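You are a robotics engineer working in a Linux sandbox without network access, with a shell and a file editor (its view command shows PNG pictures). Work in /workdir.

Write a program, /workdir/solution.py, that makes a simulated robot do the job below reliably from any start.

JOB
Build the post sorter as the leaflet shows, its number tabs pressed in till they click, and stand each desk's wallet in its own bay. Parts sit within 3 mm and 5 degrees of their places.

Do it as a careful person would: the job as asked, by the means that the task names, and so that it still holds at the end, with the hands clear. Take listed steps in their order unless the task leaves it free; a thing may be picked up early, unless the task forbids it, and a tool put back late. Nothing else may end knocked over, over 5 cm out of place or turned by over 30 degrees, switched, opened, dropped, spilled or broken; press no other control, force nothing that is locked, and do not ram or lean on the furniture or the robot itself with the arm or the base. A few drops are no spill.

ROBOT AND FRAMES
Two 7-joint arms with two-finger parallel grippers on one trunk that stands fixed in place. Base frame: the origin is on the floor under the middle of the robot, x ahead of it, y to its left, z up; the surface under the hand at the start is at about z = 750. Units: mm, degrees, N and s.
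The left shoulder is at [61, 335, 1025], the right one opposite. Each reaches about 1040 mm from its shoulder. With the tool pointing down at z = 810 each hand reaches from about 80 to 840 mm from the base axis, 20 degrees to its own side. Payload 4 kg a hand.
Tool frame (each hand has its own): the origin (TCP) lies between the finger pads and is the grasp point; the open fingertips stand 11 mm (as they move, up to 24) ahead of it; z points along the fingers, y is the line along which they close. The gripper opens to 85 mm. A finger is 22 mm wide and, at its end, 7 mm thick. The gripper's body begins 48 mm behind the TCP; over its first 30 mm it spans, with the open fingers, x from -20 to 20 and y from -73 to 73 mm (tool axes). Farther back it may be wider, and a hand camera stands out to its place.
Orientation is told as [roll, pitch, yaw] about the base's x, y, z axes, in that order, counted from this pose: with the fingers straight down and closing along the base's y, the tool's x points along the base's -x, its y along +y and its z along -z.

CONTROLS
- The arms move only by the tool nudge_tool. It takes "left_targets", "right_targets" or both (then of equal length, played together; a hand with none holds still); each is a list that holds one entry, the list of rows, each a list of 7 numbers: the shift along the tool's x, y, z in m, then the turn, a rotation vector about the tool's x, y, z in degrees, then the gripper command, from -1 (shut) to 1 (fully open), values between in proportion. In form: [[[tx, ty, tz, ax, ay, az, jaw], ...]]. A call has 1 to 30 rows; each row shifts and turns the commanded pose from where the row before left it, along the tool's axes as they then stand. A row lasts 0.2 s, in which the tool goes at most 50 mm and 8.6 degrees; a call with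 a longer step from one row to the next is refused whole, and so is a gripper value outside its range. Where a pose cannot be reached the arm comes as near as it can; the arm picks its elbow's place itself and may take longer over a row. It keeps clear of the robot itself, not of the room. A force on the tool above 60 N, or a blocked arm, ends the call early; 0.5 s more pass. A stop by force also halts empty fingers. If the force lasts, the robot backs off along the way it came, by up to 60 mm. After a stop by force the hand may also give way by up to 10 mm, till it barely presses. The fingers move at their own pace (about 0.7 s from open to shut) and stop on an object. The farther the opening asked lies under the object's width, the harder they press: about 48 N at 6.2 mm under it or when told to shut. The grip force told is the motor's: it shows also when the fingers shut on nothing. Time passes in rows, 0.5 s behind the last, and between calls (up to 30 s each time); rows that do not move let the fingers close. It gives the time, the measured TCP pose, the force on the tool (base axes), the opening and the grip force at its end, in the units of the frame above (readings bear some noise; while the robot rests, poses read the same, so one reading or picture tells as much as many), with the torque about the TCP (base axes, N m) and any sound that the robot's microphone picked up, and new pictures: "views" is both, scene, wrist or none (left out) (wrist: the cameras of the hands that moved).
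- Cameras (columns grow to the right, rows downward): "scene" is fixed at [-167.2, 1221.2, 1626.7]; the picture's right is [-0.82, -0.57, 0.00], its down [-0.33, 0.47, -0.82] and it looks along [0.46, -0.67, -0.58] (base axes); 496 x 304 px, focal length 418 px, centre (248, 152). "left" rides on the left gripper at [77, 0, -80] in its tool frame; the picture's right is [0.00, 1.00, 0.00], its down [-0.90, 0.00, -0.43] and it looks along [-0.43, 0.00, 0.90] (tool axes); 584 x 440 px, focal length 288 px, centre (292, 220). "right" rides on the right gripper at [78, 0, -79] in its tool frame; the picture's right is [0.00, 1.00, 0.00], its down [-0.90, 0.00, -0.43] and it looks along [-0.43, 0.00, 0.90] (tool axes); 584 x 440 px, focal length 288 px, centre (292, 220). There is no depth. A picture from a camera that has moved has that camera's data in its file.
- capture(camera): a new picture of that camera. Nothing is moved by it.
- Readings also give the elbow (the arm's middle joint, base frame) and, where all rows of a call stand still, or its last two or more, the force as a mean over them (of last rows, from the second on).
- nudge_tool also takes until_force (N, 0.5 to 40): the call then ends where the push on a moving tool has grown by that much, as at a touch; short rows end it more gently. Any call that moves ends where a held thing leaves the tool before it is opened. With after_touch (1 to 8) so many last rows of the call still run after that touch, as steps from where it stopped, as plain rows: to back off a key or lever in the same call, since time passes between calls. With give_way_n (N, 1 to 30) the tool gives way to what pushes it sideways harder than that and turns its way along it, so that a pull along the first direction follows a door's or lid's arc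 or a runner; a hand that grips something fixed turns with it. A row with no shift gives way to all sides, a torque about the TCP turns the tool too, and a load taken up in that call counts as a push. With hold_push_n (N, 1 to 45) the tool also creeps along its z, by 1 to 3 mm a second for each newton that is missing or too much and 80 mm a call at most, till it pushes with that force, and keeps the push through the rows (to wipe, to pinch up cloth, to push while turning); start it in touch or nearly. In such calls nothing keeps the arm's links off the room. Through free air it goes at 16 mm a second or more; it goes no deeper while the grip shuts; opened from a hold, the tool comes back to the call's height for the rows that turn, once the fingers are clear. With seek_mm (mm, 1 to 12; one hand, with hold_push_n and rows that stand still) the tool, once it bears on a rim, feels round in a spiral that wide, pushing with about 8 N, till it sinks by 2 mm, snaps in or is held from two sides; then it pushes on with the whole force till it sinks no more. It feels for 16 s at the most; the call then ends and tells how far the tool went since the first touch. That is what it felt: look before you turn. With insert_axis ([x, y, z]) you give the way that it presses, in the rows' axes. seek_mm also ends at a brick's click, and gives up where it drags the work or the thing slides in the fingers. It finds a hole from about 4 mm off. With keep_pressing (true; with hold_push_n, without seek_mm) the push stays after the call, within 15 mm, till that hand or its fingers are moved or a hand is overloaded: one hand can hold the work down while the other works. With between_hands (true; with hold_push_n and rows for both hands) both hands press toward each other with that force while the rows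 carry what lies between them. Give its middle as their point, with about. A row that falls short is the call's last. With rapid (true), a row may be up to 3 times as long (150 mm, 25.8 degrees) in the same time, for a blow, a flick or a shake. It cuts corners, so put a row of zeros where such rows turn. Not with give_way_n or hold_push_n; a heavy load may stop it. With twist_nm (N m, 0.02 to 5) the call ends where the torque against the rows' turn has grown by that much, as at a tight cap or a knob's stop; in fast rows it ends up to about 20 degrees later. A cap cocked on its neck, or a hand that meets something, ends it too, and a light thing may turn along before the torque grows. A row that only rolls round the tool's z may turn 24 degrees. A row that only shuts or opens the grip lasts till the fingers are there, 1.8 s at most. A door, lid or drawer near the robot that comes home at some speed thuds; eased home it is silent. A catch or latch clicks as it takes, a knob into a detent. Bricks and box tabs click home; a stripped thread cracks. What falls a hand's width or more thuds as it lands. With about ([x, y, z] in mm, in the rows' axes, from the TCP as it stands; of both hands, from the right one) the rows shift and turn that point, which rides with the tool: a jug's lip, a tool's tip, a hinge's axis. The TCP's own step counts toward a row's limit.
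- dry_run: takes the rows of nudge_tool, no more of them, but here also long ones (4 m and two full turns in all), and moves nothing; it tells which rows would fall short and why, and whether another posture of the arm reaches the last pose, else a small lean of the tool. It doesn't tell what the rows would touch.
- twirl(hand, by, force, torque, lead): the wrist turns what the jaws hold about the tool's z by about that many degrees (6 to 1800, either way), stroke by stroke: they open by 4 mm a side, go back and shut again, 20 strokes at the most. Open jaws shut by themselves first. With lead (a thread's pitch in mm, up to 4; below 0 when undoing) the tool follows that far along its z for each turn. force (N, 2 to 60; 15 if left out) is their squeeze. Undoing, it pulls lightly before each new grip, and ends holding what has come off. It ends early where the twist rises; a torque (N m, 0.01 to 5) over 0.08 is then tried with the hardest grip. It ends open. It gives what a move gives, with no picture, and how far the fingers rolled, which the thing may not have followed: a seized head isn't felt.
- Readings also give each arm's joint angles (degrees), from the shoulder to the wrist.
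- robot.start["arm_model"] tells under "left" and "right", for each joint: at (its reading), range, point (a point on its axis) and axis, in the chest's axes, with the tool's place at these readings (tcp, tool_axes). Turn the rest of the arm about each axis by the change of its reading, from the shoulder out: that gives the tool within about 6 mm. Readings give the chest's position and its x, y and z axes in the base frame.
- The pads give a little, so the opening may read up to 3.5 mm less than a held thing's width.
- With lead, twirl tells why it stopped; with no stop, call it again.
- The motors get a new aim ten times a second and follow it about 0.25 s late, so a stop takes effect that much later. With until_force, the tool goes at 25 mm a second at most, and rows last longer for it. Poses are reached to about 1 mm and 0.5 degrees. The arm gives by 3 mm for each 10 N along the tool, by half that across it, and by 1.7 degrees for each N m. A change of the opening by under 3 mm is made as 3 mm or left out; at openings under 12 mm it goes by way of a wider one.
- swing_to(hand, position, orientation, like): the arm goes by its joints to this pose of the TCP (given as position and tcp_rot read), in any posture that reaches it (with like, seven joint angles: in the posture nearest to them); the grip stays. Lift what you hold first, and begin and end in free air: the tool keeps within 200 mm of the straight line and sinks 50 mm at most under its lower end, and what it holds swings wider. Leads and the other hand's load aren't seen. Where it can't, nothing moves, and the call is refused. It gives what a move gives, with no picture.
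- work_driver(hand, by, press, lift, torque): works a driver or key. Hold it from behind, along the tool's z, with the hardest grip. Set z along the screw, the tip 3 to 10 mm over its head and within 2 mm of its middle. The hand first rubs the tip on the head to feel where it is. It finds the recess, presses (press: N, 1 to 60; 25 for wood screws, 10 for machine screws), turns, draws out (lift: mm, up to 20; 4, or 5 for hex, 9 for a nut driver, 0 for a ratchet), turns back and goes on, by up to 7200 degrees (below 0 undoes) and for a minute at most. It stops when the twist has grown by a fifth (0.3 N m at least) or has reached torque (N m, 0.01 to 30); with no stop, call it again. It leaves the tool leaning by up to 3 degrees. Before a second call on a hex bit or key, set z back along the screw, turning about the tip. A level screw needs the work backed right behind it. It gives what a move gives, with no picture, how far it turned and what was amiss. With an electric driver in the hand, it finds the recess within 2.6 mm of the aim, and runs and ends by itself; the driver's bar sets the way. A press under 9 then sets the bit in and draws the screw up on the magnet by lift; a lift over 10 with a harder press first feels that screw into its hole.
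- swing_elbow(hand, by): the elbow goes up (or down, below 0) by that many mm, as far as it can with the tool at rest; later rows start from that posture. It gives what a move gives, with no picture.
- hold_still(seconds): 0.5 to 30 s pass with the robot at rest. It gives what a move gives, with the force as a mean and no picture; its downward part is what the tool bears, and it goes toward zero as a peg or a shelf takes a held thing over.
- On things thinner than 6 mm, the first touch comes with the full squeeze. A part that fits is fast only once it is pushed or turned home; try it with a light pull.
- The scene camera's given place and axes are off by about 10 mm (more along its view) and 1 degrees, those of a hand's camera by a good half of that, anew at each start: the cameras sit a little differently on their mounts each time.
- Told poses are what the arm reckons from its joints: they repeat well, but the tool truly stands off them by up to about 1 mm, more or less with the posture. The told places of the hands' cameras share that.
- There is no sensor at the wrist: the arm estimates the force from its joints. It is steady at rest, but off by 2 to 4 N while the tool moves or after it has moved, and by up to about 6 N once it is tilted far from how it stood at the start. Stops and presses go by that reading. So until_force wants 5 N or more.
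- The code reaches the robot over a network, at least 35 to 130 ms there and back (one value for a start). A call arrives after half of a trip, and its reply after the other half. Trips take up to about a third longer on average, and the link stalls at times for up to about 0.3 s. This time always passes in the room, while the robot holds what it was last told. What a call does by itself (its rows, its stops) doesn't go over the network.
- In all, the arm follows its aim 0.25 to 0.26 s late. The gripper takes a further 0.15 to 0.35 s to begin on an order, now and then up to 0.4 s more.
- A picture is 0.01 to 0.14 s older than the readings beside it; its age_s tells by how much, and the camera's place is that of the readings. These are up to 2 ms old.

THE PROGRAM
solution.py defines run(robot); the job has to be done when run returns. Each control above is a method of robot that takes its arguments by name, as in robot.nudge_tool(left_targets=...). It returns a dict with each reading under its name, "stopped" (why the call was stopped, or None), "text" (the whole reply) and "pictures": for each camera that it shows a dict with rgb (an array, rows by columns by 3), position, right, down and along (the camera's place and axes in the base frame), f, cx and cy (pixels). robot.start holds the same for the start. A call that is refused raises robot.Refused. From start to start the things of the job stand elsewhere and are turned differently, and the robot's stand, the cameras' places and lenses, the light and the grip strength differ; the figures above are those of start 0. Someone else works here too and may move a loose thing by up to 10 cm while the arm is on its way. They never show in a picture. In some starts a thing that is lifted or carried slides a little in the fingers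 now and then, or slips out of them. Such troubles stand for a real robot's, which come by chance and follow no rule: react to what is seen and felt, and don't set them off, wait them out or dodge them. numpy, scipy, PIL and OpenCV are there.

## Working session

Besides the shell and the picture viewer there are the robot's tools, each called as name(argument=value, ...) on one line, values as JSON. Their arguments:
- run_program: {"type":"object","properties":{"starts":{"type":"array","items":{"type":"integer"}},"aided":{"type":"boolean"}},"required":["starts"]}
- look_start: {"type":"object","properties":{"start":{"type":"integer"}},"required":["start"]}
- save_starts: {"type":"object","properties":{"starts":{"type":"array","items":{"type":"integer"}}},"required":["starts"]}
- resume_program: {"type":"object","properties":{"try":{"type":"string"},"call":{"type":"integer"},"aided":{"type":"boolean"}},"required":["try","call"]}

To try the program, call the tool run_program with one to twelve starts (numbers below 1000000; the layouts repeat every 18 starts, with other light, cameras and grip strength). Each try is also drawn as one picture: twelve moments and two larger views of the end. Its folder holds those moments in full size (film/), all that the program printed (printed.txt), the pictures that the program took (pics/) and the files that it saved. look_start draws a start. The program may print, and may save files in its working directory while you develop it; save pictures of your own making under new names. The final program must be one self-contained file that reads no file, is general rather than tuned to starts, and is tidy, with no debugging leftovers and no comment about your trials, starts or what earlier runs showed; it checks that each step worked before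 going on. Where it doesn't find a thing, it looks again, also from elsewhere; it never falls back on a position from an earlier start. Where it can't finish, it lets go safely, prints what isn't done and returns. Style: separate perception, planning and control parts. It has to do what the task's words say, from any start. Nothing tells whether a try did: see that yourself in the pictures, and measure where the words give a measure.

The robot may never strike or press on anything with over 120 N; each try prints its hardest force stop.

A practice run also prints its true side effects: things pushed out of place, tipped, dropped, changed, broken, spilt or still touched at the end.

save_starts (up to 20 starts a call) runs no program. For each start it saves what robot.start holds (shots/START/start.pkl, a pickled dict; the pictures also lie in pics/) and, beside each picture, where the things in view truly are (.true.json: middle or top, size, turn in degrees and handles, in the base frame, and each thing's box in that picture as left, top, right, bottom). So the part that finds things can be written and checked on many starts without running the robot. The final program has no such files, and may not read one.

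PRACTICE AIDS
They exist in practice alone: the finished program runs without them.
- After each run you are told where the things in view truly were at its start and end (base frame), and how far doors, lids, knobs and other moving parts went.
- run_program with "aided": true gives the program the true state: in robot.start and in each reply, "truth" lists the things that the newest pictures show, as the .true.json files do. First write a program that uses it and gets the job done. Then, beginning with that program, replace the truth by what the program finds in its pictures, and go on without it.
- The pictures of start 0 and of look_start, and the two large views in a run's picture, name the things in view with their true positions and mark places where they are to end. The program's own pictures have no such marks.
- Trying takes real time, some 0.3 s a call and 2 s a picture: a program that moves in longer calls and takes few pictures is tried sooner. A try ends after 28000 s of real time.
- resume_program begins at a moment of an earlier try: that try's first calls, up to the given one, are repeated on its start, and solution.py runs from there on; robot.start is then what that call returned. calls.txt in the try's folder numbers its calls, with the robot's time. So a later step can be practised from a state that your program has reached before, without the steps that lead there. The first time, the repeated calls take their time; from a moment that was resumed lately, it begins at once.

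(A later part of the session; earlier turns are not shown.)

```bash
cd /workdir && cat src/32_planning.py
```

```text
# ======================================================================================
# Planning: clearance, routes and grips
# ======================================================================================

FURNITURE = [Box.spanning((0, 1300), (-1000, 1400), (TABLE - 100, TABLE)),
             Box.spanning((-300, 40), (-500, 500), (TABLE, 1500)),  # the robot's mast and shoulders
             Box.spanning((-30, 130), (265, 405), (TABLE, 1100)),
             Box.spanning((-30, 130), (-405, -265), (TABLE, 1100))]
CROSSING_HEIGHTS = (812, 830, 850, 870, 900, 930, 990, 1050)
TAB_TILTS = (0, -12, 12, -24, 24, -35, 35, -45, 45, -55, 55)
HOVER = 50  # how high over a thing the hand halts to look at it


@functools.cache
def hand(width):
    """The hand's boxes, the bulky ones with some room to spare."""
    return fingers(width) + [box.grown(4) for box in PALM]


class Obstacles:
    def __init__(self, boxes):
        self.poses = np.array([box.pose for box in boxes + FURNITURE])
        self.halves = np.array([box.half for box in boxes + FURNITURE])

    def clearance(self, boxes, path):
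        """The least gap, up to 30 mm, that the boxes leave when carried along the path."""
        poses = (np.array(path)[:, None] @ np.array([box.pose for box in boxes])).reshape(-1, 4, 4)
        halves = np.tile([box.half for box in boxes], (len(path), 1))
        offsets = poses[:, None, :3, 3] - self.poses[:, :3, 3]
        middles = np.einsum("nmi,mij->nmj", offsets, self.poses[:, :3, :3])
        apart = np.linalg.norm(np.maximum(np.abs(middles) - self.halves, 0), axis=2)
        i, j = np.nonzero(apart < np.linalg.norm(halves, axis=1)[:, None] + 30)
        if not len(i):
            return 30.0
        # Separating axes, in each obstacle's frame: both boxes' own and their cross products.
        own = np.einsum("nij,nik->njk", poses[i, :3, :3], self.poses[j, :3, :3])
        fixed = np.broadcast_to(np.eye(3), own.shape)
        axes = np.concatenate([fixed, own, np.cross(fixed[:, :, None], own[:, None]).reshape(-1, 9, 3)], 1)
        lengths = np.linalg.norm(axes, axis=2)
        gaps = (np.abs(np.einsum("nak,nk->na", axes, middles[i, j]))
                - np.einsum("nak,nk->na", np.abs(axes), self.halves[j])
                - np.einsum("naj,nj->na", np.abs(np.einsum("nak,njk->naj", axes, own)), halves[i]))
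        gaps = np.where(lengths > 0.05, gaps / np.maximum(lengths, 0.05), -np.inf)
        return min(float(gaps.max(1).min()), 30.0)


def shaft(pose, height=140):
    """Poses straight above one, as the hand passes them on its way down."""
    return [shift(z=z) @ pose for z in range(0, height, 10)]


@dataclass
class Route:
    legs: list  # paths: up, across, down
    end: Posture
    room: float  # the joints' least room to their limits


def plan_route(start, goal, solid, obstacles, lowest=0, descent=0):
    """The lowest way up, across and down, by descent at least, on which solid passes over the obstacles."""
    kinematics, tool = start.kinematics, start.tool
    for height in (h for h in CROSSING_HEIGHTS if h >= lowest):
        first, second = (kinematics.leaned(at_height(pose, max(height, pose[2, 3])))
                         for pose in (tool, shift(z=descent) @ goal))
        if obstacles.clearance(solid, [first, second]) < 14:
            continue
        up, down = (kinematics.path(a, b) if distance(a, b) > 0.5 else []
                    for a, b in ((tool, first), (second, goal)))
        raised, room_up = kinematics.follow(start.joints, up[1::2] + up[-1:])
        laps, over, room = kinematics.best_laps(raised, first, second)
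        if obstacles.clearance(solid, kinematics.path(first, second, laps, mm=14, degrees=6)) >= 14:
            end, room_down = kinematics.follow(over, down[1::2] + down[-1:])
            return Route([up, kinematics.path(first, second, laps), down], Posture(kinematics, end, goal),
                         min(room_up, room, room_down))
    return Route([], start, -np.inf)


def plan_detour(start, goal, solid, obstacles):
    """A route on which the fingers first turn straight down, away from the wrist's dead point."""
    first = plan_route(start, straightened(at_height(start.tool, 930)), solid, obstacles)
    second = plan_route(first.end, goal, solid, obstacles)
    return Route(first.legs + second.legs, second.end,
                 min(first.room, second.room, obstacles.clearance(solid, [first.end.tool]) - 14))


def plan_way_in(start, load, goal, solid, obstacles, desk):
    """Paths that lift a load just over the stand's height and take it away from the desk's front edge."""
    lifted = shift(z=STAND_TOP + 8) @ start.tool
    for inward in np.array([100, 80, 60]) - (inverse(desk.pose) @ load.pose)[0, 3]:
        inner = shift(*inward * desk.pose[:3, 0]) @ lifted
        if inward > 15 and obstacles.clearance(solid, line(lifted, inner, mm=8)) > 3:
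            joints, room = start.kinematics.follow(start.joints, line(lifted, inner))
            there = Posture(start.kinematics, joints, inner)
            if room > 5 and plan_route(there, goal, solid, obstacles).room > 0:
                return [line(start.tool, lifted), line(lifted, inner)]
    return []


@dataclass
class Grip:
    tool: np.ndarray  # in the thing's frame
    width: float  # of the thing between the fingers
    opening: float  # of the fingers as they come and leave
    cost: float = 0.0
    squeeze: float = 8.0  # how much less than its width the fingers are told


@dataclass
class Carry:
    """A way to take a thing and to set it down."""
    grip: Grip
    goal: np.ndarray  # the thing, set down
    cost: float


def strain(gap, room=np.inf):
    """The cost of a tight gap and of joints near their limits."""
    return np.inf if gap <= 0 or room < 2 else 8 * max(2.5 - gap, 0) + max(14 - room, 0)


def best_carry(start, thing, grips, goals, obstacles, will_do=lambda goal: True):
    """The cheapest way to take a thing by one of the grips to one of the goals; or None."""
    def gap_at(pose, grip):
        if not start.kinematics.within_reach(pose):
            return 0
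        gap = obstacles.clearance(hand(grip.opening), [pose])
        return gap if gap <= 0 else min(obstacles.clearance(hand(grip.opening), shaft(pose)),
                                        obstacles.clearance(hand(grip.width), [pose]))

    best = Carry(None, None, np.inf)
    goals = sorted(goals, key=lambda goal: angle_between(thing.pose, goal))
    for grip in sorted(grips, key=lambda grip: grip.cost):
        def is_better(gap, room=np.inf):
            return grip.cost + strain(gap, room) < best.cost - 1

        taking = thing.pose @ grip.tool
        ends = [goal for goal in goals if is_level_grip(goal @ grip.tool)]
        if not (ends and is_better(np.inf) and is_better(gap := gap_at(taking, grip))):
            continue
        there = plan_route(start, taking, hand(grip.opening), obstacles, descent=HOVER)
        solid = hand(grip.width) + moved(thing.shape.boxes, inverse(grip.tool))
        for goal in ends:
            if is_better(gap, there.room) and is_better(gap_there := gap_at(goal @ grip.tool, grip)):
                room = min(there.room, plan_route(there.end, goal @ grip.tool, solid, obstacles).room)
                if is_better(min(gap, gap_there), room) and will_do(goal):
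                    best = Carry(grip, goal, grip.cost + strain(min(gap, gap_there), room))
    return best if best.grip else None


def is_level_grip(tool):
    """Whether the fingers come from above and close along a level line."""
    return tool[2, 2] < -0.55 and abs(tool[2, 1]) < 0.1


def grip_pose(tip, closing, tilt, width):
    """The tool with its fingertips' middle at tip, closing along a level direction, tilted about it."""
    yaw = np.degrees(np.arctan2(closing[1], closing[0])) - 90
    return place(*tip, yaw) @ DOWN @ turn(y=tilt) @ shift(z=-fingertip(width))


def plate_grips(plate):
    width = 2 * plate.shape.boxes[0].half[0]
    return [Grip(grip_pose((0, y, -34 + abs(tilt) / 4), (way, 0), tilt, width), width, width + 16,
                 cost + abs(y) / 4 + abs(tilt) / 2)
            for way, cost in ((1, 0), (-1, 8))  # the camera sees more of the plate from over its high end
            for y in (0, -25, 25) for tilt in (0, -12, 12, -24, 24)]


def rail_grips():
    return [Grip(grip_pose((x, 0, -18), (0, way), 0, 12), 12, 28, abs(x) / 10)
            for x in (-21, 21, -63, 63) for way in (-1, 1)]


def toppled_rail_grips():
    return [Grip(grip_pose((21, -13, -3.5), (0, way), 0, 26), 26, 26 + spare, 16 - spare)
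            for way in (-1, 1) for spare in (16, 8)]


# How a toppled rail is righted, in the air between the arms: its pose as the left hand offers it, with
# the right hand's grip, and its pose as the right hand offers it back, with the left hand's.
RAIL_HANDOVERS = [
    (place(400, 80, 1020, 152) @ turn(x=30),
     Grip(turn(x=-90) @ grip_pose((-30, 0, -12), (0, 1), -40, 12), 12, 36)),
    (place(400, 80, 1020, 110) @ turn(x=90),
     Grip(turn(x=-90) @ grip_pose((21, 0, -18), (0, -1), 0, 12), 12, 36))]


def wallet_grips():
    return [Grip(grip_pose((0, y, 9 * abs(np.sin(np.radians(tilt))) - depth), (way, 0), tilt, 14), 14, 26,
                 abs(tilt) / 4 + abs(y) / 6 + cost, squeeze=4)
            for way in (-1, 1) for tilt in (0, -15, 15, -28, 28, -40, 40) for y in (0, -35, 35)
            for depth, cost in ((23, 0), (16.5, 4))]


def face_grips():
    """Grips from straight above on an upright tab's faces, as the narrow gaps between the sockets ask."""
    return [Grip(grip_pose((0, 0, -depth), (0, way), 0, 14), 14, 14 + spare, (3 - depth) + (12 - spare))
            for way in (-1, 1) for depth in (3, 0, -3) for spare in (12, 8)]


def tab_grips(pose):
    """Grips on a resting tab from all round: on its sides, or at a cost on its corners."""
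    corners = tab_corners(pose)
    floor, top = corners[:, 2].min(), corners[:, 2].max()
    side = pose[:2, np.abs(pose[2, :2]).argmin()]
    spots = [(9, 0, 0), (9, 4, 8)]  # the fingertips: how far past its middle, how high, at what cost
    if top - floor > 20:
        spots = [(9, 0, 0), (9, 11.5, 1), (-5, 0, 4), (-5, 6, 6)]
    grips = []
    for skew in range(0, 360, 15):
        frame = turn(z=np.degrees(np.arctan2(side[1], side[0])) + skew)
        along, across = apply(inverse(frame), corners)[:, :2].T
        ends = along < along.min() + 0.5, along > along.max() - 0.5
        width, middles = np.ptp(along), [across[end].mean() for end in ends]
        if abs(middles[0] - middles[1]) > 14:
            continue
        middle = apply(frame, ((along.min() + along.max()) / 2, np.mean(middles), 0))[:2]
        for tilt, (reach, raised, cost) in itertools.product(TAB_TILTS, spots):
            heading = grip_pose((0, 0, 0), frame[:2, 0], tilt, width)[:2, 2]
            z = floor + 3 + 11 * abs(np.sin(np.radians(tilt))) + raised
            tool = inverse(pose) @ grip_pose((*(middle + reach * heading), z), frame[:2, 0], tilt, width)
            cost += 0 if skew % 180 == 0 else 4 if skew % 90 == 0 else 12
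            grips += [Grip(tool, width, width + spare, cost + 12 - spare) for spare in (12, 7)]
    return grips


def touches(tab):
    """Poses in which the shut fingertips bear on top of a tab, each with a cost."""
    middle = tab.pose[:3, 3] + (0, 0, 1 / np.max(np.abs(tab.pose[2, :3]) / TAB.boxes[0].half))
    tips = np.array([(x, y, fingertip(0)) for x in (-11, 11) for y in (-6.5, 6.5)])
    tilts = (0, -4, 4, -10, 10, -22, 22)
    for yaw, roll, tilt in itertools.product(range(0, 360, 15), range(-36, 37, 9), tilts):
        turned = turn(z=yaw) @ DOWN @ turn(roll, tilt)
        corners = apply(turned, tips)
        lowest = corners[corners[:, 2] < corners[:, 2].min() + 0.3].mean(0)
        for aside in (0, -6, 6):
            yield shift(*middle - lowest) @ turned @ shift(aside), (abs(roll) + abs(tilt) + abs(aside)) / 3


def plan_drag(start, tab, world):
    """A way to slide a cornered tab under the fingertips to where it can be gripped.

    Returns the tool's pose on the tab and the shift, or None.
    """
    obstacles, desk, kinematics = Obstacles(world.boxes(tab)), world["desk"].pose, start.kinematics
    grips = [grip for grip in tab_grips(tab.pose) if grip.cost == 0 and (tab.pose @ grip.tool)[2, 2] < -0.95]

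    def has_room(pose):
        return any(kinematics.within_reach(pose @ grip.tool)
                   and obstacles.clearance(hand(grip.opening + 10), [pose @ grip.tool]) > 4
                   and obstacles.clearance(hand(grip.opening), shaft(pose @ grip.tool)) > 2 for grip in grips)

    def strides(heading, count):
        return [shift(*apply(turn(z=yaw_of(desk) + heading), (12 * k, 0, 0))) for k in range(count + 1)]

    @functools.cache
    def strides_to_room(heading):
        """How many strides that way it takes; 0 where something is in the tab's way."""
        least = min(obstacles.clearance(TAB.boxes, [shift(z=5) @ tab.pose]), 3) - 0.2
        for count, stride in enumerate(strides(heading, 24)):
            pose = stride @ tab.pose
            if (obstacles.clearance(TAB.boxes, [shift(z=5) @ pose]) < least
                    or apply(inverse(desk), pose[:3, 3])[0] < 40):
                break
            if count > 1 and has_room(pose):
                return count
        return 0

    options = []
    for tool, cost in [] if has_room(tab.pose) else touches(tab):
        if kinematics.within_reach(tool) and obstacles.clearance(hand(0), [tool]) > 0:
            for heading in filter(strides_to_room, range(0, 360, 10)):
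                way = strides(heading, strides_to_room(heading))
                gap = obstacles.clearance(hand(0), [stride @ tool for stride in way[::2] + way[-1:]])
                if gap > 0 and kinematics.within_reach(way[-1] @ tool):
                    options.append((cost + 3 * max(6 - gap, 0) + len(way) / 4, tool, way[-1]))
    ways = ((tool, way) for _, tool, way in sorted(options, key=lambda option: option[0])
            if obstacles.clearance(hand(0), shaft(tool) + shaft(way @ tool)) > 0)
    for tool, way in itertools.islice(ways, 60):
        there = plan_route(start, tool, hand(0), obstacles, descent=HOVER)
        if min(there.room, kinematics.follow(there.end.joints, line(tool, way @ tool))[1]) > 5:
            return tool, way
    return None


def both_ways(goal):
    return [goal, goal @ turn(z=180)]


def places_on_stand(world, tab, rests):
    """Free places on the stand's top for a tab that rests with one of those turns."""
    others = Obstacles(world.boxes(tab, world["stand"]))
    poses = [resting(world["stand"].pose @ place(x, 0, 0, yaw) @ rest, TABLE + STAND_TOP)
             for x in (-33, 33) for yaw in range(0, 360, 30) for rest in rests]
    return [pose for pose in poses if others.clearance(TAB.boxes, [pose]) > 5]


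def leads_to(goals, start, obstacles, most):
    """A test for a tab's pose: whether a carry that costs less than most takes it from there to a goal."""
    known = {}

    def test(pose):
        if pose.tobytes() not in known:
            grips = [grip for grip in tab_grips(pose) if grip.cost < most]
            carry = best_carry(start, Thing("tab", TAB, pose), grips, goals, obstacles)
            known[pose.tobytes()] = carry is not None and carry.cost < most
        return known[pose.tobytes()]

    return test


def viewing_pose(eye, target, yaw):
    """The tool's pose with its camera at eye, so that target shows clear of the fingers."""
    lean = np.eye(4)
    lean[:3, :3] = Rotation.align_vectors([np.subtract(target, eye)], [(0, 0, -1)])[0].as_matrix()
    return shift(*eye) @ lean @ turn(z=yaw) @ DOWN @ turn(y=12) @ shift(-77, 0, 80)


def eyes_above(shoulder, target, heights):
    """Places for the camera over a point, the most direct first."""
    inward = (shoulder - target) * (1, 1, 0)
    inward /= np.linalg.norm(inward)
    return [target + height * (back * inward + (0, 0, 1))
            for height in heights for back in (0, 0.2, -0.2, 0.45, 0.8)]


def plan_view(start, solid, target, eyes, yaw, blockers, obstacles):
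    """A route to a pose from which the camera sees target, from the first of the eyes that will do."""
    rim = target + 20 * CORNERS * (1, 1, 0)
    for hidden, eye in itertools.product((0, 0.6, 1), eyes):
        if np.any([box.hides(eye, rim) for box in blockers + FURNITURE], axis=0).mean() > hidden:
            continue
        for step in (0, 45, -45, 90, -90, 135, -135, 180):
            pose = viewing_pose(eye, target, yaw + step)
            if start.kinematics.within_reach(pose) and obstacles.clearance(solid, shaft(pose)) > 12:
                route = plan_route(start, pose, solid, obstacles)
                if route.room > 8:
                    return route
    return None
```

```bash
cd /workdir && cat src/40_control.py; ls runs | tail -30
```

```text
# ======================================================================================
# Control
# ======================================================================================

GIVE = 0.3  # of the arm along the fingers, in mm for each N
SWING_HEIGHT = 1070.0  # from where a move by the joints stays clear of the desk's things


class Arm:
    """One arm: keeps track of the commanded pose and turns poses into rows."""

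    def __init__(self, robot, side):
        self.robot, self.side = robot, side
        self.kinematics = Kinematics(robot.start, side)
        self.reading = robot.start
        self.aim = self.pose
        self.moves = 1  # how many readings the aim has been checked against
        self.jaw = 1.0
        self.mount = np.eye(4)  # from the camera's told pose to its true one
        self.grey = np.ones(3)  # the base's colour in the camera
        self.sounds = ""  # all that was heard in this arm's moves

    def _read(self, name):
        return np.array(self.reading[f"{self.side}_{name}"], float)

    @property
    def pose(self):
        pose = shift(*self._read("position"))
        pose[:3, :3] = Rotation.from_euler("xyz", self._read("tcp_rot"), degrees=True).as_matrix()
        return pose @ DOWN

    @property
    def joints(self):
        return self._read("joint angles")

    @property
    def posture(self):
        return Posture(self.kinematics, self.joints, self.aim)

    @property
    def width(self):
        return float(self._read("width"))

    def is_gripping(self):
        """Whether the fingers are shut on something; a slack grip is read again."""
        for _ in range(3):
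            if self.width > 1.5 and self._read("finger_force") > 8:
                return True
            if self.width < (self.jaw + 1) * 85 / 2 + 1.5:
                break
            Arm.play(self, [self.aim])
        return False

    def _call(self, control, **arguments):
        try:
            self.reading = getattr(self.robot, control)(**arguments)
        except self.robot.Refused as refusal:
            raise Trouble(f"{control} was refused: {refusal}") from None
        self.sounds += str(self.reading.get("heard", ""))
        return self.reading["stopped"]

    def _rows(self, path):
        rows, last = [], self.aim
        for pose in path:
            step = step_of(inverse(last) @ pose)
            rows.append([*map(float, step[:3] / 1000), *map(float, step[3:]), self.jaw])
            last = pose
        return rows

    def play(self, path, **options):
        """Goes through the poses; returns why the move was stopped, or None."""
        for first in range(0, len(path), 30):
            part = path[first:first + 30]
            before = self.aim
            stopped = self._call("nudge_tool", **{f"{self.side}_targets": [self._rows(part)]}, **options)
            self.aim = part[-1]
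            if stopped:
                self.aim = self._aim_after_stop(before, part[-1])
                return stopped
        return None

    def _aim_after_stop(self, start, goal):
        """A stopped move leaves the aim on its line, as far along as the tool got."""
        way = goal[:3, 3] - start[:3, 3]
        along = (self.pose[:3, 3] - start[:3, 3]) @ way / max(way @ way, 1e-6)
        aim = shift(*(along * way)) @ start
        aim[:3, :3] = min((start, goal), key=lambda pose: angle_between(pose, self.pose))[:3, :3]
        if distance(aim, self.pose) > 3:
            aim[:3, 3] = self.pose[:3, 3]
        return aim if angle_between(aim, self.pose) < 1.5 else self.pose

    def follow(self, legs):
        """Moves through free air along the paths, with a halt after each."""
        for path in filter(None, legs):
            start = self.aim
            for _ in range(3):
                if stopped := self.play(path):
                    raise Trouble(f"the {self.side} arm did not get there: {stopped}")
                if self._check_aim():
                    break
                if np.linalg.norm(self._read("wrist_force")) > 18:
                    self.play(line(self.aim, start, mm=10)[:4])
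                    raise Trouble(f"the {self.side} arm met something on its way")
                path = line(self.aim, path[-1])
            else:
                raise Trouble(f"the {self.side} arm does not reach {np.round(path[-1][:3, 3])}")

    def _check_aim(self):
        """Corrects the aim by where the tool rests in free air; tells whether the two agreed."""
        for _ in range(2):
            if distance(self.pose, self.aim) < 3 and angle_between(self.pose, self.aim) < 1.2:
                self.moves += 1
                error = step_of(inverse(self.aim) @ self.pose)
                share = 0.5 if distance(self.pose, self.aim) < 1.6 else 1  # small errors are partly stiction
                self.aim = self.aim @ nudge(np.r_[share * error[:3], error[3:] / min(self.moves, 25)])
                return True
            self.play([self.aim])  # the arm may still be settling
        self.aim, self.moves = self.pose, 1
        return False

    def move(self, goal, mm=40.0):
        """A straight move through free air."""
        self.follow([self.kinematics.path(self.aim, goal, mm=mm)])

    def rise(self, by):
        self.move(shift(z=by) @ self.aim, mm=25)

    def feel(self, goal, force, mm=4.0):
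        """A slow straight move that ends at a touch; tells whether there was one."""
        return self.play(self.kinematics.path(self.aim, goal, mm=mm), until_force=force) is not None

    def push(self, path, force, **options):
        """Goes through the poses while pushing along the fingers with that force; then eases off."""
        self.play(path, hold_push_n=force, **options)
        for _ in range(4):
            self.aim = self.pose
            force = -self._read("wrist_force") @ self.aim[:3, 2]
            if force > 6:
                self.aim = self.aim @ shift(z=GIVE * force)
                self.play([self.pose])
        self.moves = 0

    def swing(self, joints):
        """Goes by the joints into a posture."""
        pose = self.kinematics.forward(joints)[0]
        turns = Rotation.from_matrix((pose @ DOWN)[:3, :3]).as_euler("xyz", degrees=True)
        self._call("swing_to", hand=self.side, position=pose[:3, 3].tolist(), orientation=turns.tolist(),
                   like=joints.tolist())
        self.aim, self.moves = self.pose, 1

    def set_fingers(self, width):
        jaw = float(np.clip(2 * width / 85 - 1, -1, 1))
        if jaw != self.jaw:
            self.jaw = jaw
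            self.play([self.aim])

    def look(self):
        """A picture from the hand's camera, with the arm at rest."""
        self.play([self.aim])
        picture = self.robot.capture(camera=self.side)["pictures"][self.side]
        return View(picture, self.pose, self.width, self.mount, self.grey)


class Hand(Arm):
    """An arm that finds its way among the things and carries them, while its partner is parked."""

    def __init__(self, robot, side, world):
        super().__init__(robot, side)
        self.world = world
        self.partner = None
        self.load = None  # the thing in the fingers
        self.hold = None  # the tool in its frame
        self.origin = None  # its pose before it was taken

    @property
    def solid(self):
        held = moved(self.load.shape.boxes, inverse(self.hold)) if self.load else []
        return hand(self.width) + held

    @property
    def obstacles(self):
        return Obstacles(self.world.boxes(self.load))

    @property
    def is_parked(self):
        return np.abs(self.joints - PARKED).max() < 10

    def play(self, path, **options):
        stopped = super().play(path, **options)
        if self.load:
            self.load.pose = self.pose @ inverse(self.hold)
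            if not self.is_gripping():
                lost, self.load, self.aim = self.load, None, self.pose
                fallen = at_height(lost.pose, self.origin[2, 3])
                lost.pose = self.origin if distance(fallen, self.origin) < 30 else fallen
                lost.is_lost = lost.shape is TAB
                raise Trouble(f"the {lost.name} slipped out of the fingers")
        return stopped

    def go(self, goal):
        """Goes up, over the things and down to goal."""
        wish = self.posture, goal, self.solid, self.obstacles
        route = plan_route(*wish)
        if route.room < 0:
            route = max(route, plan_detour(*wish), key=lambda route: route.room)
        if route.room < -5:
            raise Trouble(f"the {self.side} arm finds no way to {np.round(goal[:3, 3])}")
        self.partner.park()
        self.follow(route.legs)

    def swing_over(self, joints):
        """Rises well above the things and swings into a posture; this also undoes the elbow's drift."""
        if self.aim[2, 3] < SWING_HEIGHT - 30:
            above = at_height(self.aim, SWING_HEIGHT)
            outward = (above[:3, 3] - self.kinematics.shoulder) * (1, 1, 0)
            inner = shift(*(440 / np.linalg.norm(outward) - 1) * outward) @ above
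            routes = [plan_route(self.posture, goal, self.solid, self.obstacles, lowest)
                      for lowest in (930, 0) for goal in (above, straightened(above), straightened(inner))]
            best = max(routes, key=lambda route: min(route.room, 12))
            self.follow(best.legs or [self.kinematics.path(self.aim, above)])
        self.swing(joints)

    def park(self):
        if not self.is_parked:
            self.swing_over(PARKED)

    def choose(self, thing, grips, goals, will_do=lambda goal: True):
        """The best carry or None; the arm parks first where that makes it easier."""
        wish = thing, grips, goals, Obstacles(self.world.boxes(thing)), will_do
        carry = best_carry(self.posture, *wish)
        if not self.is_parked and (carry is None or carry.cost > carry.grip.cost + 5):
            other = best_carry(self.kinematics.parked(), *wish)
            if other and (carry is None or other.cost < carry.cost - 4):
                self.park()
                return other
        return carry

    def look_from(self, eyes, target, subject=(), yaw=180):
        """A view of a point that belongs to the things named as subject."""
        blockers = self.world.boxes(self.load, *subject)
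        route = plan_view(self.posture, self.solid, target, eyes, yaw, blockers, self.obstacles)
        if route is None and not self.is_parked:
            self.park()
            return self.look_from(eyes, target, subject, yaw)
        if route is None:
            raise Trouble(f"there is no way to look at {np.round(target)}")
        self.partner.park()
        self.follow(route.legs)
        return self.look()

    def look_at(self, target, heights, subject=(), yaw=180):
        return self.look_from(eyes_above(self.kinematics.shoulder, target, heights), target, subject, yaw)

    def approach(self, thing, grip):
        """Goes to just above a thing, and looks at it."""
        self.set_fingers(grip.opening)
        self.go(shift(z=HOVER) @ thing.pose @ grip.tool)
        return self.look()

    def take(self, thing, grip):
        """From just above the thing: goes down round it and shuts the fingers."""
        goal, above = thing.pose @ grip.tool, self.aim[2, 3]
        if distance(at_height(goal, above), self.aim) > 1.5 or angle_between(goal, self.aim) > 2:
            self.move(at_height(goal, above))
        self.grasp(thing, grip)

    def grasp(self, thing, grip):
        """Feels its way straight to the grip and shuts the fingers; backs off where that fails."""
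        start, goal = self.aim, thing.pose @ grip.tool
        if self.feel(goal, 9):
            self.move(start)
            raise Trouble(f"the fingers met something on their way to the {thing.name}")
        self.set_fingers(grip.width - grip.squeeze)
        if not (self.is_gripping() and -4 < self.width - grip.width < 2):
            self.set_fingers(grip.opening)
            self.move(start)
            raise Trouble(f"the fingers did not shut on the {thing.name}")
        off = step_of(inverse(goal) @ self.pose) * (1, 0, 1, 0, 1, 0)  # the fingers centre what they shut on
        self.load, self.hold, self.origin = thing, grip.tool @ nudge(off), thing.pose

    def hand_over(self, pose, grip):
        """Holds the load out at pose till the partner has it by the grip, and draws back."""
        self.move(pose @ self.hold)
        self.partner.set_fingers(grip.opening)
        for back in (110, 40):
            self.partner.move(self.load.pose @ grip.tool @ shift(z=-back))
        self.partner.grasp(self.load, grip)
        self.partner.origin, self.load = self.origin, None
        self.set_fingers(self.width + 24)
        self.move(self.aim @ shift(z=-110))

    def bring(self, goal):
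        """Carries the load to just above goal; from near the desk's edge it first comes in low."""
        tool = shift(z=16) @ goal @ self.hold
        desk = self.world["desk"]
        self.follow(plan_way_in(self.posture, self.load, tool, self.solid, self.obstacles, desk))
        self.go(tool)

    def lower(self, goal, force, beyond=6.0):
        """Feels straight down with the load toward goal; returns how far above it the load stays."""
        tool = goal @ self.hold
        if distance(at_height(tool, self.aim[2, 3]), self.aim) > 0.3 or angle_between(tool, self.aim) > 0.2:
            self.move(at_height(tool, self.aim[2, 3]))
        self.feel(shift(z=-beyond) @ tool, force)
        return self.pose[2, 3] - tool[2, 3]

    def seek(self, goal, force):
        """Feels round for the hole on whose rim the load bears; returns how far above goal the load stays."""
        self.push(2 * [self.aim], force, seek_mm=3, insert_axis=(-self.aim[2, :3]).tolist())
        return self.load.pose[2, 3] - goal[2, 3]

    def drag(self, thing, tool, way):
        """From just above: bears on a thing with the shut fingertips and slides it over the desk."""
        self.move(at_height(tool, self.aim[2, 3]))
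        self.feel(shift(z=-6) @ tool, 7)
        if abs(self.pose[2, 3] - tool[2, 3]) > 3:
            self.rise(HOVER)
            raise Trouble(f"the fingertips did not come down on the {thing.name}")
        start, bearing = self.pose, shift(z=-8 * GIVE) @ self.aim
        self.play([bearing])
        self.feel(way @ bearing, 20, mm=10)  # it ends early where something jams
        thing.pose = shift(*(self.pose - start)[:2, 3]) @ thing.pose
        self.rise(HOVER)

    def press(self, tool, force):
        """Presses with the shut fingertips on what lies below at tool; returns how far above they stay."""
        self.set_fingers(0)
        self.move(shift(z=7) @ tool)
        self.feel(shift(z=-3) @ tool, 6, mm=3)
        self.push(8 * [self.aim], force)
        above = self.pose[2, 3] - tool[2, 3]
        self.rise(10)
        return above

    def set_down(self, goal):
        """From above goal: lowers the load till it rests, and lets go."""
        load = self.load
        if self.lower(goal, 12, beyond=25) > 11 and load.carrier:
            self.seek(goal, 12)
        self.release(self.width + 12)
        load.pose = goal

    def put_back(self):
        self.go(shift(z=45) @ self.origin @ self.hold)
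        self.set_down(self.origin)

    def release(self, opening):
        """Lets go of the load and rises clear of it."""
        self.load = None
        self.set_fingers(opening)
        self.rise(HOVER)
029_start68
029_start69
030_start70
030_start71
030_start72
030_start73
030_start74
030_start75
030_start76
030_start77
030_start78
030_start79
030_start80
030_start81
031_start70
031_start72
032_start72
033_start72
034_start82
034_start83
034_start84
034_start85
034_start86
034_start87
034_start88
034_start89
034_start90
034_start91
034_start92
034_start93
```

```bash
cd /workdir && for s in 85 89 91; do echo == $s; ls runs/034_start$s | head -20; cat runs/034_start$s/printed.txt | head -30; ls runs/034_start$s/pics | grep png | tr '\n' ' ' | fold -w 200 | tail -4; done; cat dev/tile.py; cat dev/wrap.py; cat dev/m1.py dev/m2.py
```

```text
== 85
calls.txt
film
film.png
pics
printed.txt
solution.py
purple tab: the purple tab slipped out of the fingers
blue wallet: the blue wallet slipped out of the fingers
blue wallet: the rack of wallets is no longer found
blue wallet: the rack of wallets is no longer found
purple wallet: the purple wallet is not where it was
purple wallet: the rack of wallets is no longer found
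purple wallet: the rack of wallets is no longer found
blue wallet: the rack of wallets is no longer found
blue wallet: the rack of wallets is no longer found
blue wallet: the rack of wallets is no longer found
purple wallet: the rack of wallets is no longer found
purple wallet: the rack of wallets is no longer found
purple wallet: the rack of wallets is no longer found
blue wallet: the rack of wallets is no longer found
blue wallet: the rack of wallets is no longer found
blue wallet: the rack of wallets is no longer found
purple wallet: the rack of wallets is no longer found
purple wallet: the rack of wallets is no longer found
purple wallet: the rack of wallets is no longer found
blue wallet: the blue wallet is not where it was
blue wallet: the rack of wallets is no longer found
blue wallet: the rack of wallets is no longer found
purple wallet: the fingers met something on their way to the purple wallet
purple wallet: the rack of wallets is no longer found
purple wallet: the rack of wallets is no longer found
blue wallet: the rack of wallets is no longer found
blue wallet: the rack of wallets is no longer found
blue wallet: the rack of wallets is no longer found
purple wallet: the rack of wallets is no longer found
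purple wallet: the rack of wallets is no longer found
g 851_left.png 854_left.png 857_left.png 860_left.png 863_left.png 866_left.png 870_left.png 873_left.png 876_left.png 879_left.png 882_left.png 885_left.png 888_left.png 891_left.png 894_left.png 897
_left.png 900_left.png 903_left.png 908_left.png 911_left.png 914_left.png 917_left.png 920_left.png 923_left.png 926_left.png 929_left.png 933_left.png 936_left.png 939_left.png 942_left.png 945_left
.png 948_left.png 951_left.png 954_left.png 957_left.png 960_left.png 963_left.png 966_left.png 969_left.png 972_left.png 975_left.png 978_left.png 981_left.png 984_left.png 987_left.png 990_left.png 
993_left.png 996_left.png 999_left.png == 89
calls.txt
film
film.png
pics
printed.txt
solution.py
left end wall: the left end wall slipped out of the fingers
right end wall: the right end wall slipped out of the fingers
right end wall: the right end wall is not where it was
right end wall: the fingers did not shut on the right end wall
right end wall: the fingers did not shut on the right end wall
right end wall: the fingers did not shut on the right end wall
right end wall: the fingers did not shut on the right end wall
right end wall: the fingers did not shut on the right end wall
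right end wall: the fingers did not shut on the right end wall
right end wall: the fingers did not shut on the right end wall
Stopped: the next step needs the right end wall in its place
Not in place: right end wall, divider 1, divider 2, divider 3, divider 4, divider 5, rail, red tab, orange tab, yellow tab, green tab, blue tab, purple tab, red wallet, orange wallet, yellow wallet, green wallet, blue wallet, purple wallet.
000_left.png 000_right.png 000_scene.png 007_left.png 011_left.png 014_left.png 018_left.png 021_left.png 025_left.png 029_left.png 033_left.png 036_left.png 040_left.png 044_left.png 048_left.png 052
_left.png 056_left.png 060_left.png 064_left.png 070_right.png 073_right.png 076_right.png 080_right.png 088_left.png 095_left.png 099_left.png 107_left.png 113_left.png 118_left.png 125_left.png 128_
left.png 135_left.png 139_left.png 143_left.png 146_left.png 154_left.png 157_left.png 165_left.png 168_left.png 176_left.png 179_left.png 186_left.png 190_left.png 197_left.png 200_left.png 208_left.
png 211_left.png == 91
calls.txt
film
film.png
pics
printed.txt
solution.py
divider 3: the divider 3 slipped out of the fingers
divider 3: the rack of walls is no longer found
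divider 3: the rack of walls is no longer found
divider 4: the fingers did not shut on the divider 4
divider 4: there is no way to carry the divider 4
divider 4: there is no way to carry the divider 4
divider 5: there is no way to carry the divider 5
divider 5: there is no way to carry the divider 5
divider 5: the rack of walls is no longer found
divider 3: the divider 3 is not where it was
divider 3: the fingers did not shut on the divider 3
divider 3: the fingers did not shut on the divider 3
divider 4: there is no way to carry the divider 4
divider 4: there is no way to carry the divider 4
divider 4: there is no way to carry the divider 4
divider 5: there is no way to carry the divider 5
divider 5: there is no way to carry the divider 5
divider 5: there is no way to carry the divider 5
divider 3: the fingers did not shut on the divider 3
divider 3: the fingers did not shut on the divider 3
divider 3: the fingers did not shut on the divider 3
divider 4: there is no way to carry the divider 4
divider 4: there is no way to carry the divider 4
divider 4: there is no way to carry the divider 4
divider 5: there is no way to carry the divider 5
divider 5: there is no way to carry the divider 5
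divider 5: there is no way to carry the divider 5
Stopped: the next step needs the divider 3 in its place
Not in place: divider 3, divider 4, divider 5, rail, red tab, orange tab, yellow tab, green tab, blue tab, purple tab, red wallet, orange wallet, yellow wallet, green wallet, blue wallet, purple wallet.
62_left.png 265_left.png 272_left.png 275_left.png 279_left.png 282_left.png 289_left.png 292_left.png 296_left.png 299_left.png 302_left.png 305_left.png 308_left.png 311_left.png 315_left.png 318_le
ft.png 321_left.png 324_left.png 327_left.png 330_left.png 334_left.png 337_left.png 340_left.png 343_left.png 346_left.png 349_left.png 353_left.png 356_left.png 363_left.png 366_left.png 369_left.pn
g 373_left.png 380_left.png 383_left.png 386_left.png 389_left.png 397_left.png 400_left.png 403_left.png 406_left.png 409_left.png 412_left.png 415_left.png 419_left.png 422_left.png 425_left.png 428
_left.png 431_left.png 434_left.png 437_left.png 440_left.png 444_left.png 447_left.png 450_left.png #!/usr/bin/env python3
# tile.py out cols scale rot files...
import sys,numpy as np,cv2,os
out,cols,sc,rot=sys.argv[1],int(sys.argv[2]),float(sys.argv[3]),int(sys.argv[4])
ims=[]
for f in sys.argv[5:]:
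    crop=None
    if ':' in f: f,c=f.split(':'); crop=list(map(int,c.split(',')))
    im=cv2.imread(f)
    if crop: im=im[crop[1]:crop[3],crop[0]:crop[2]]
    if rot: im=im[::-1,::-1]
    im=cv2.resize(im,None,fx=sc,fy=sc,interpolation=cv2.INTER_CUBIC if sc>=1 else cv2.INTER_AREA)
    cv2.putText(im,os.path.basename(f)[:-4],(4,14),0,0.45,(0,255,255),1)
    ims.append(im)
H=max(i.shape[0] for i in ims);W=max(i.shape[1] for i in ims)
ims=[np.pad(i,((0,H-i.shape[0]),(0,W-i.shape[1]),(0,0))) for i in ims]
while len(ims)%cols: ims.append(np.zeros_like(ims[0]))
cv2.imwrite(out,np.vstack([np.hstack(ims[r:r+cols]) for r in range(0,len(ims),cols)]))
import pickle, copy, time, traceback
np.set_printoptions(suppress=True, linewidth=220, precision=2)
class Counting:
    n = 0; limit = 1700
    def __init__(s, robot): s.robot = robot; s.start = robot.start
    def __getattr__(s, name):
        f = getattr(s.robot, name)
        if name == 'Refused' or not callable(f): return f
        def g(*a, **k):
            t = time.time(); Counting.n += 1; r = f(*a, **k)
            CALLS.append((Counting.n, name, k, {x: y for x, y in r.items() if x not in ('pictures', 'truth')}))
            if r.get('time', 0) > Counting.limit: raise RuntimeError('dev time limit')
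            if r.get('heard'): print(f'  {Counting.n} heard', r['heard'])
            if name == 'capture': Counting.pic = r['pictures'][k['camera']]
            REAL[name] = REAL.get(name, 0) + time.time() - t
            return r
        return g
LOG = []; CALLS = []; REAL = {}; AIMS = []
_look = Hand.look
def _logged(self):
    v = _look(self)
    LOG.append(dict(pic={**Counting.pic, 'rgb': cv2.imencode('.png', Counting.pic['rgb'])[1]}, aim=self.aim, n=Counting.n, side=self.side, tool=v.tool, width=self.width, mount=self.mount, joints=self.joints, load=self.load and self.load.name, grey=self.grey,
                    things={k: (t.pose.copy(), next((n for n, s in globals().items() if s is t.shape), None)) for k, t in self.world.things.items()}))
    return v
Hand.look = _logged
_play = Arm.play
def _played(self, path, **k):
    r = _play(self, path, **k); AIMS.append((Counting.n, self.side, self.aim, self.pose, self.joints, path)); return r
Arm.play = _played
def r1(a): return np.round(np.array(a, float), 1).tolist()
def trace(cls, name, fmt, before=lambda *a, **k: None):
    f = getattr(cls, name)
    def g(*a, **k):
        b = before(*a, **k); r = f(*a, **k); print(f'  {Counting.n} {name}', fmt(r, b, *a, **k)); return r
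    setattr(cls, name, g)
def sound(arm): return arm.reading.get('heard', '')
def dstep(a, b): return r1(step_of(inverse(a) @ b))
def force(arm): return r1(arm._read('wrist_force'))
trace(Hand, 'grasp', lambda r, b, s, th, g: f'{th.name} {s.side} tilt {np.degrees(np.arccos(-s.pose[2,2])):.0f} w {s.width:.1f}/{g.width:.1f} cost {g.cost:.0f} off {dstep(g.tool, s.hold)} t={s.reading["time"]:.0f}')
trace(Hand, 'lower', lambda r, b, s, goal, *a, **k: f'above {r:.1f} err {dstep(goal, s.load.pose)} F {force(s)} {sound(s)}')
trace(Hand, 'press', lambda r, b, s, tool, f: f'{f} above {r:.1f} {s.sounds}')
trace(Hand, 'drag', lambda r, b, s, th, tool, way: f'{th.name} {r1(way[:2,3])} {s.side}')
trace(Scout, 'confirm', lambda r, b, s, v, th: f'{th.name} {r} {dstep(b, th.pose)} sup {support([v], th.shape, th.pose, s.world.boxes(th)):.2f}', lambda s, v, th: th.pose)
trace(Scout, 'confirm_sorter', lambda r, b, s, v: f'{r} {dstep(b, s.world["base"].pose)}', lambda s, v: s.world['base'].pose)
trace(Hand, 'seek', lambda r, b, s, goal, *a, **k: f'above {r:.1f} err {dstep(goal, s.load.pose)} F {force(s)} {s.sounds} t={s.reading["time"]-b:.1f}', lambda s, *a: s.reading['time'])
trace(Scout, 'refind', lambda r, b, s, th: f'{th.name} {dstep(b, th.pose)}', lambda s, th: th.pose)
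trace(Scout, 'refind_tab', lambda r, b, s, th: f'{th.name} at {r1(th.pose[:3,3])} up {np.round(th.pose[2,:3],2)}')
_study = study_tab
def study_tab(views, *a):
    r = _study(views, *a); print(f'  {Counting.n} study {len(views)} views score {r[1]:.2f}'); return r
trace(Scout, 'refind_rail', lambda r, b, s: f'{r1(s.world["rail"].pose[:3,3])}')
trace(Arm, 'swing', lambda r, b, s, j: f'{s.side} {r1(s.joints - j)}')
def state(job):
    return dict(things=[(t.name, next(n for n, s in globals().items() if s is t.shape), t.pose.copy(), t.carrier and t.carrier.name) for t in job.world.things.values()],
        world={k: v for k, v in job.world.__dict__.items() if k != 'things'},
        arms={a.side: {k: copy.deepcopy(v) for k, v in a.__dict__.items() if k in ('aim', 'moves', 'jaw', 'mount', 'grey')} for a in (job.left, job.right)})
def checkpoint(job, tag):
    c = next(c for c in CALLS[::-1] if c[1] != 'capture')
    pickle.dump((c[0], state(job)), open(f'ck_{tag}.pkl', 'wb')); print(f'== checkpoint {tag} call {c[0]} t={c[3].get("time")}')
def restored(robot, path, S):
    st = pickle.load(open(f'/workdir/shots/{S}/start.pkl', 'rb')); robot.start = {**st, **robot.start}
    Counting.n, d = pickle.load(open(path, 'rb')); job = Job(robot)
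    for name, sh, pose, _ in d['things']: job.world.add(name, globals()[sh], pose)
    for name, _, _, c in d['things']: job.world[name].carrier = c and job.world[c]
    job.world.__dict__.update(d['world'])
    for a in (job.left, job.right): a.__dict__.update(d['arms'][a.side])
    return job
def run(robot):
    import sys, builtins
    out = open('trace.txt', 'w', buffering=1); brief = []
    def p(*a):
        builtins.print(*a, file=out)
        if not str(a[0]).startswith(('  ', '==')): brief.append(' '.join(map(str, a)))
    globals()['print'] = p
    t0 = time.time()
    try: main(Counting(robot))
    except Exception: print(traceback.format_exc()[-500:])
    pickle.dump((LOG[:70], CALLS), open('log.pkl', 'wb')); [pickle.dump(LOG[k:k + 70], open(f'log{k // 70}.pkl', 'wb')) for k in range(70, len(LOG), 70)]; pickle.dump(AIMS, open('aims.pkl', 'wb')); builtins.print('\n'.join(brief)[-700:]); builtins.print('real', round(time.time() - t0), 'calls', Counting.n, {k: round(v) for k, v in REAL.items()})
def resumed(robot, pattern):
    import glob, re
    def miss(f):
        a = pickle.load(open(f, 'rb'))[1]['arms']
        return sum(np.linalg.norm(a[h]['aim'][:3, 3] - robot.start[h + '_position']) for h in a)
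    f = min(glob.glob('/workdir/runs/' + pattern), key=miss); print('==', f, miss(f))
    return restored(robot, f, int(re.search(r'start(\d+)', f)[1]) % 18)
def staged(job):
    wt = job.work_through; k = [0]
    def g(step, names):
        if not k[0]: checkpoint(job, 'survey')
        wt(step, names); checkpoint(job, f's{k[0]}'); k[0] += 1
    job.work_through = g
def main(robot):
    Counting.limit = 2400
    job = Job(robot); staged(job); job.do(); job.finish()
def main(robot):
    job = resumed(robot, '026_start43/ck_s1.pkl'); Counting.limit = 900; Counting.n = 213
    job.left.aim = job.left.pose; job.left.jaw = 8 / 85 - 1
    job.work_through(lambda rail, failures: job.fit_rail(rail, failures + 1), ['rail'])
```

```bash
cd /workdir && P=runs/034_start89/pics; python3 dev/tile.py v/a.png 2 1 0 $P/135_left.png $P/139_left.png $P/143_left.png $P/146_left.png; sed -n 125,147p runs/034_start89/calls.txt | cut -c1-200
```

```text
125 246.4 s nudge_tool
126 248.5 s nudge_tool
127 249.3 s nudge_tool
128 249.4 s capture
129 251.8 s nudge_tool
130 252.6 s nudge_tool
131 252.7 s capture
132 256.5 s nudge_tool
133 257.7 s nudge_tool
134 258.9 s nudge_tool
135 259.9 s nudge_tool
136 262.0 s nudge_tool
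137 262.8 s nudge_tool
138 262.9 s capture
139 265.2 s nudge_tool
140 266.0 s nudge_tool
141 266.1 s capture
142 270.0 s nudge_tool
143 271.2 s nudge_tool
144 272.4 s nudge_tool
145 273.4 s nudge_tool
146 275.4 s nudge_tool
147 276.3 s nudge_tool
```

View /workdir/v/a.png

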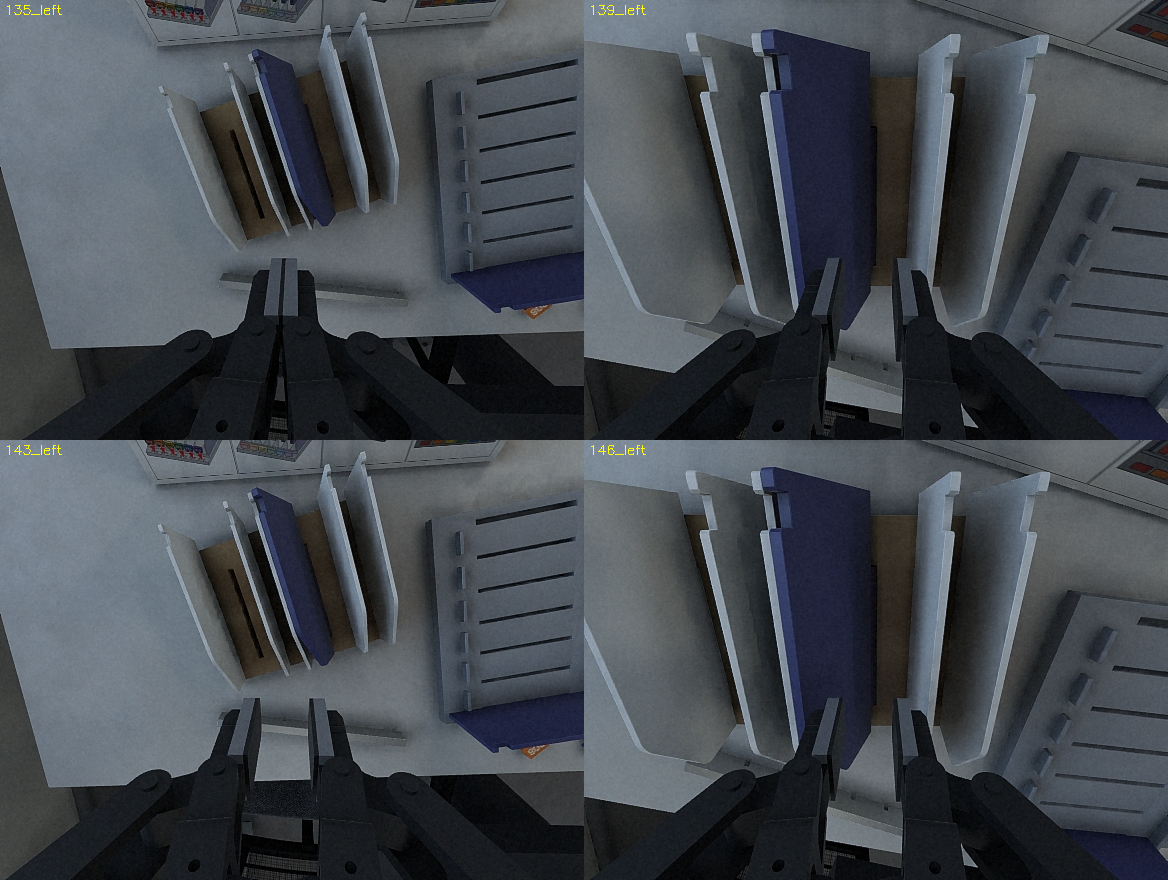

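```bash
cd /workdir && ls runs/034_start91/pics | grep png | tr '\n' ' ' | fold -w 200 | head -4; P=runs/034_start91/pics; python3 dev/tile.py v/a.png 3 0.9 0 $P/209_left.png $P/212_left.png  2>&1 | tail -1; grep -n "" runs/034_start91/calls.txt | sed -n 195,215p | cut -c1-100
```

```text
000_left.png 000_right.png 000_scene.png 007_left.png 010_left.png 014_left.png 017_left.png 021_left.png 024_left.png 028_left.png 032_left.png 035_left.png 039_left.png 042_left.png 046_left.png 050
_left.png 054_left.png 057_left.png 061_left.png 070_right.png 073_right.png 077_right.png 080_right.png 088_left.png 096_left.png 103_left.png 108_left.png 116_left.png 122_left.png 129_left.png 137_
left.png 143_left.png 149_left.png 157_left.png 162_left.png 167_left.png 174_left.png 177_left.png 181_left.png 184_left.png 187_left.png 190_left.png 195_left.png 204_left.png 207_left.png 210_left.
png 214_left.png 217_left.png 220_left.png 223_left.png 226_left.png 230_left.png 233_left.png 236_left.png 239_left.png 242_left.png 246_left.png 249_left.png 252_left.png 255_left.png 258_left.png 2

195:195 343.6 s nudge_tool
196:196 344.4 s nudge_tool
197:197 344.4 s capture
198:198 349.0 s nudge_tool
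199:199 349.7 s nudge_tool
200:200 349.8 s capture
201:201 352.6 s nudge_tool
202:202 353.4 s nudge_tool
203:203 353.5 s capture
204:204 356.4 s nudge_tool
205:205 357.2 s nudge_tool
206:206 357.3 s capture
207:207 361.7 s nudge_tool
208:208 362.5 s nudge_tool
209:209 362.5 s capture
210:210 365.4 s nudge_tool
211:211 366.1 s nudge_tool
212:212 366.2 s capture
213:213 369.0 s nudge_tool
214:214 369.8 s nudge_tool
215:215 369.9 s capture
```

```bash
cd /workdir && P=runs/034_start91/pics; python3 dev/tile.py v/a.png 3 0.8 0 $P/167_left.png $P/174_left.png $P/177_left.png $P/181_left.png $P/195_left.png $P/204_left.png;  ls runs/034_start85/pics | grep png | sort -n | tr '\n' ' ' | sed 's/_left.png//g' | fold -w 200 | head -5; cat $P/174_left.json | head -c 600
```

```text
000 000_right.png 000_scene.png 006 009 013 016 020 023 027 031 034 038 041 045 049 053 057 061 067_right.png 070_right.png 074_right.png 077_right.png 085 093 100 105 113 120 127 135 141 147 155 160 
166 173 179 184 190 194 201 208 212 215 223 229 235 238 242 250 256 262 282 289 299 307 322 336 343 358 364 379 386 409 418_right.png 427_right.png 430_right.png 435_right.png 439_right.png 446 460 47
5 482 497 503 515 530 537 563 569 582_right.png 585_right.png 589_right.png 593_right.png 602 617 624 650 655 662 669 672 681 688 691 698 704 708 715 722 725 731 734 737 740 743 746 751 754 757 760 76
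3 766 769 772 775 778 781 784 787 790 793 796 799 802 805 809 812 815 818 821 824 827 830 833 836 839 842 845 848 851 854 857 860 863 866 870 873 876 879 882 885 888 891 894 897 900 903 908 911 914 91
7 920 923 926 929 933 936 939 942 945 948 951 954 957 960 963 966 969 972 975 978 981 984 987 990 993 996 999 1003 1006 1009 1012 1015 1018 1021 1024 1027 1030 1033 {"position": [553.6, 693.6, 1149.2], "right": [-0.0014, -1.0, 0.0015], "down": [-0.972, 0.0017, 0.235], "along": [-0.235, -0.0012, -0.972], "f": 287.9, "cx": 292.0, "cy": 220.0, "age_s": 0.02}
```

View /workdir/v/a.png

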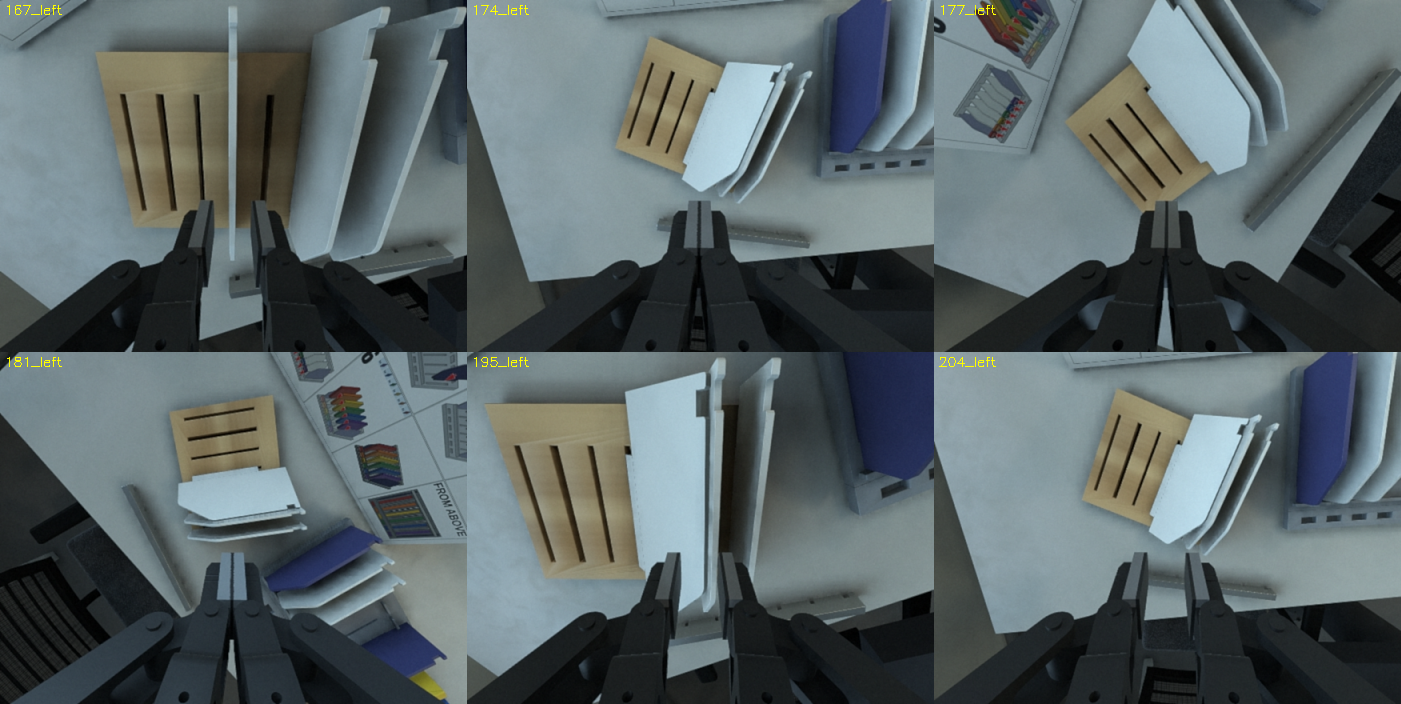

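```bash
cd /workdir && P=runs/034_start85/pics; python3 dev/tile.py v/a.png 3 0.8 0 $P/725_left.png $P/731_left.png $P/734_left.png $P/737_left.png $P/751_left.png $P/866_left.png
```

```text
(no output)
```

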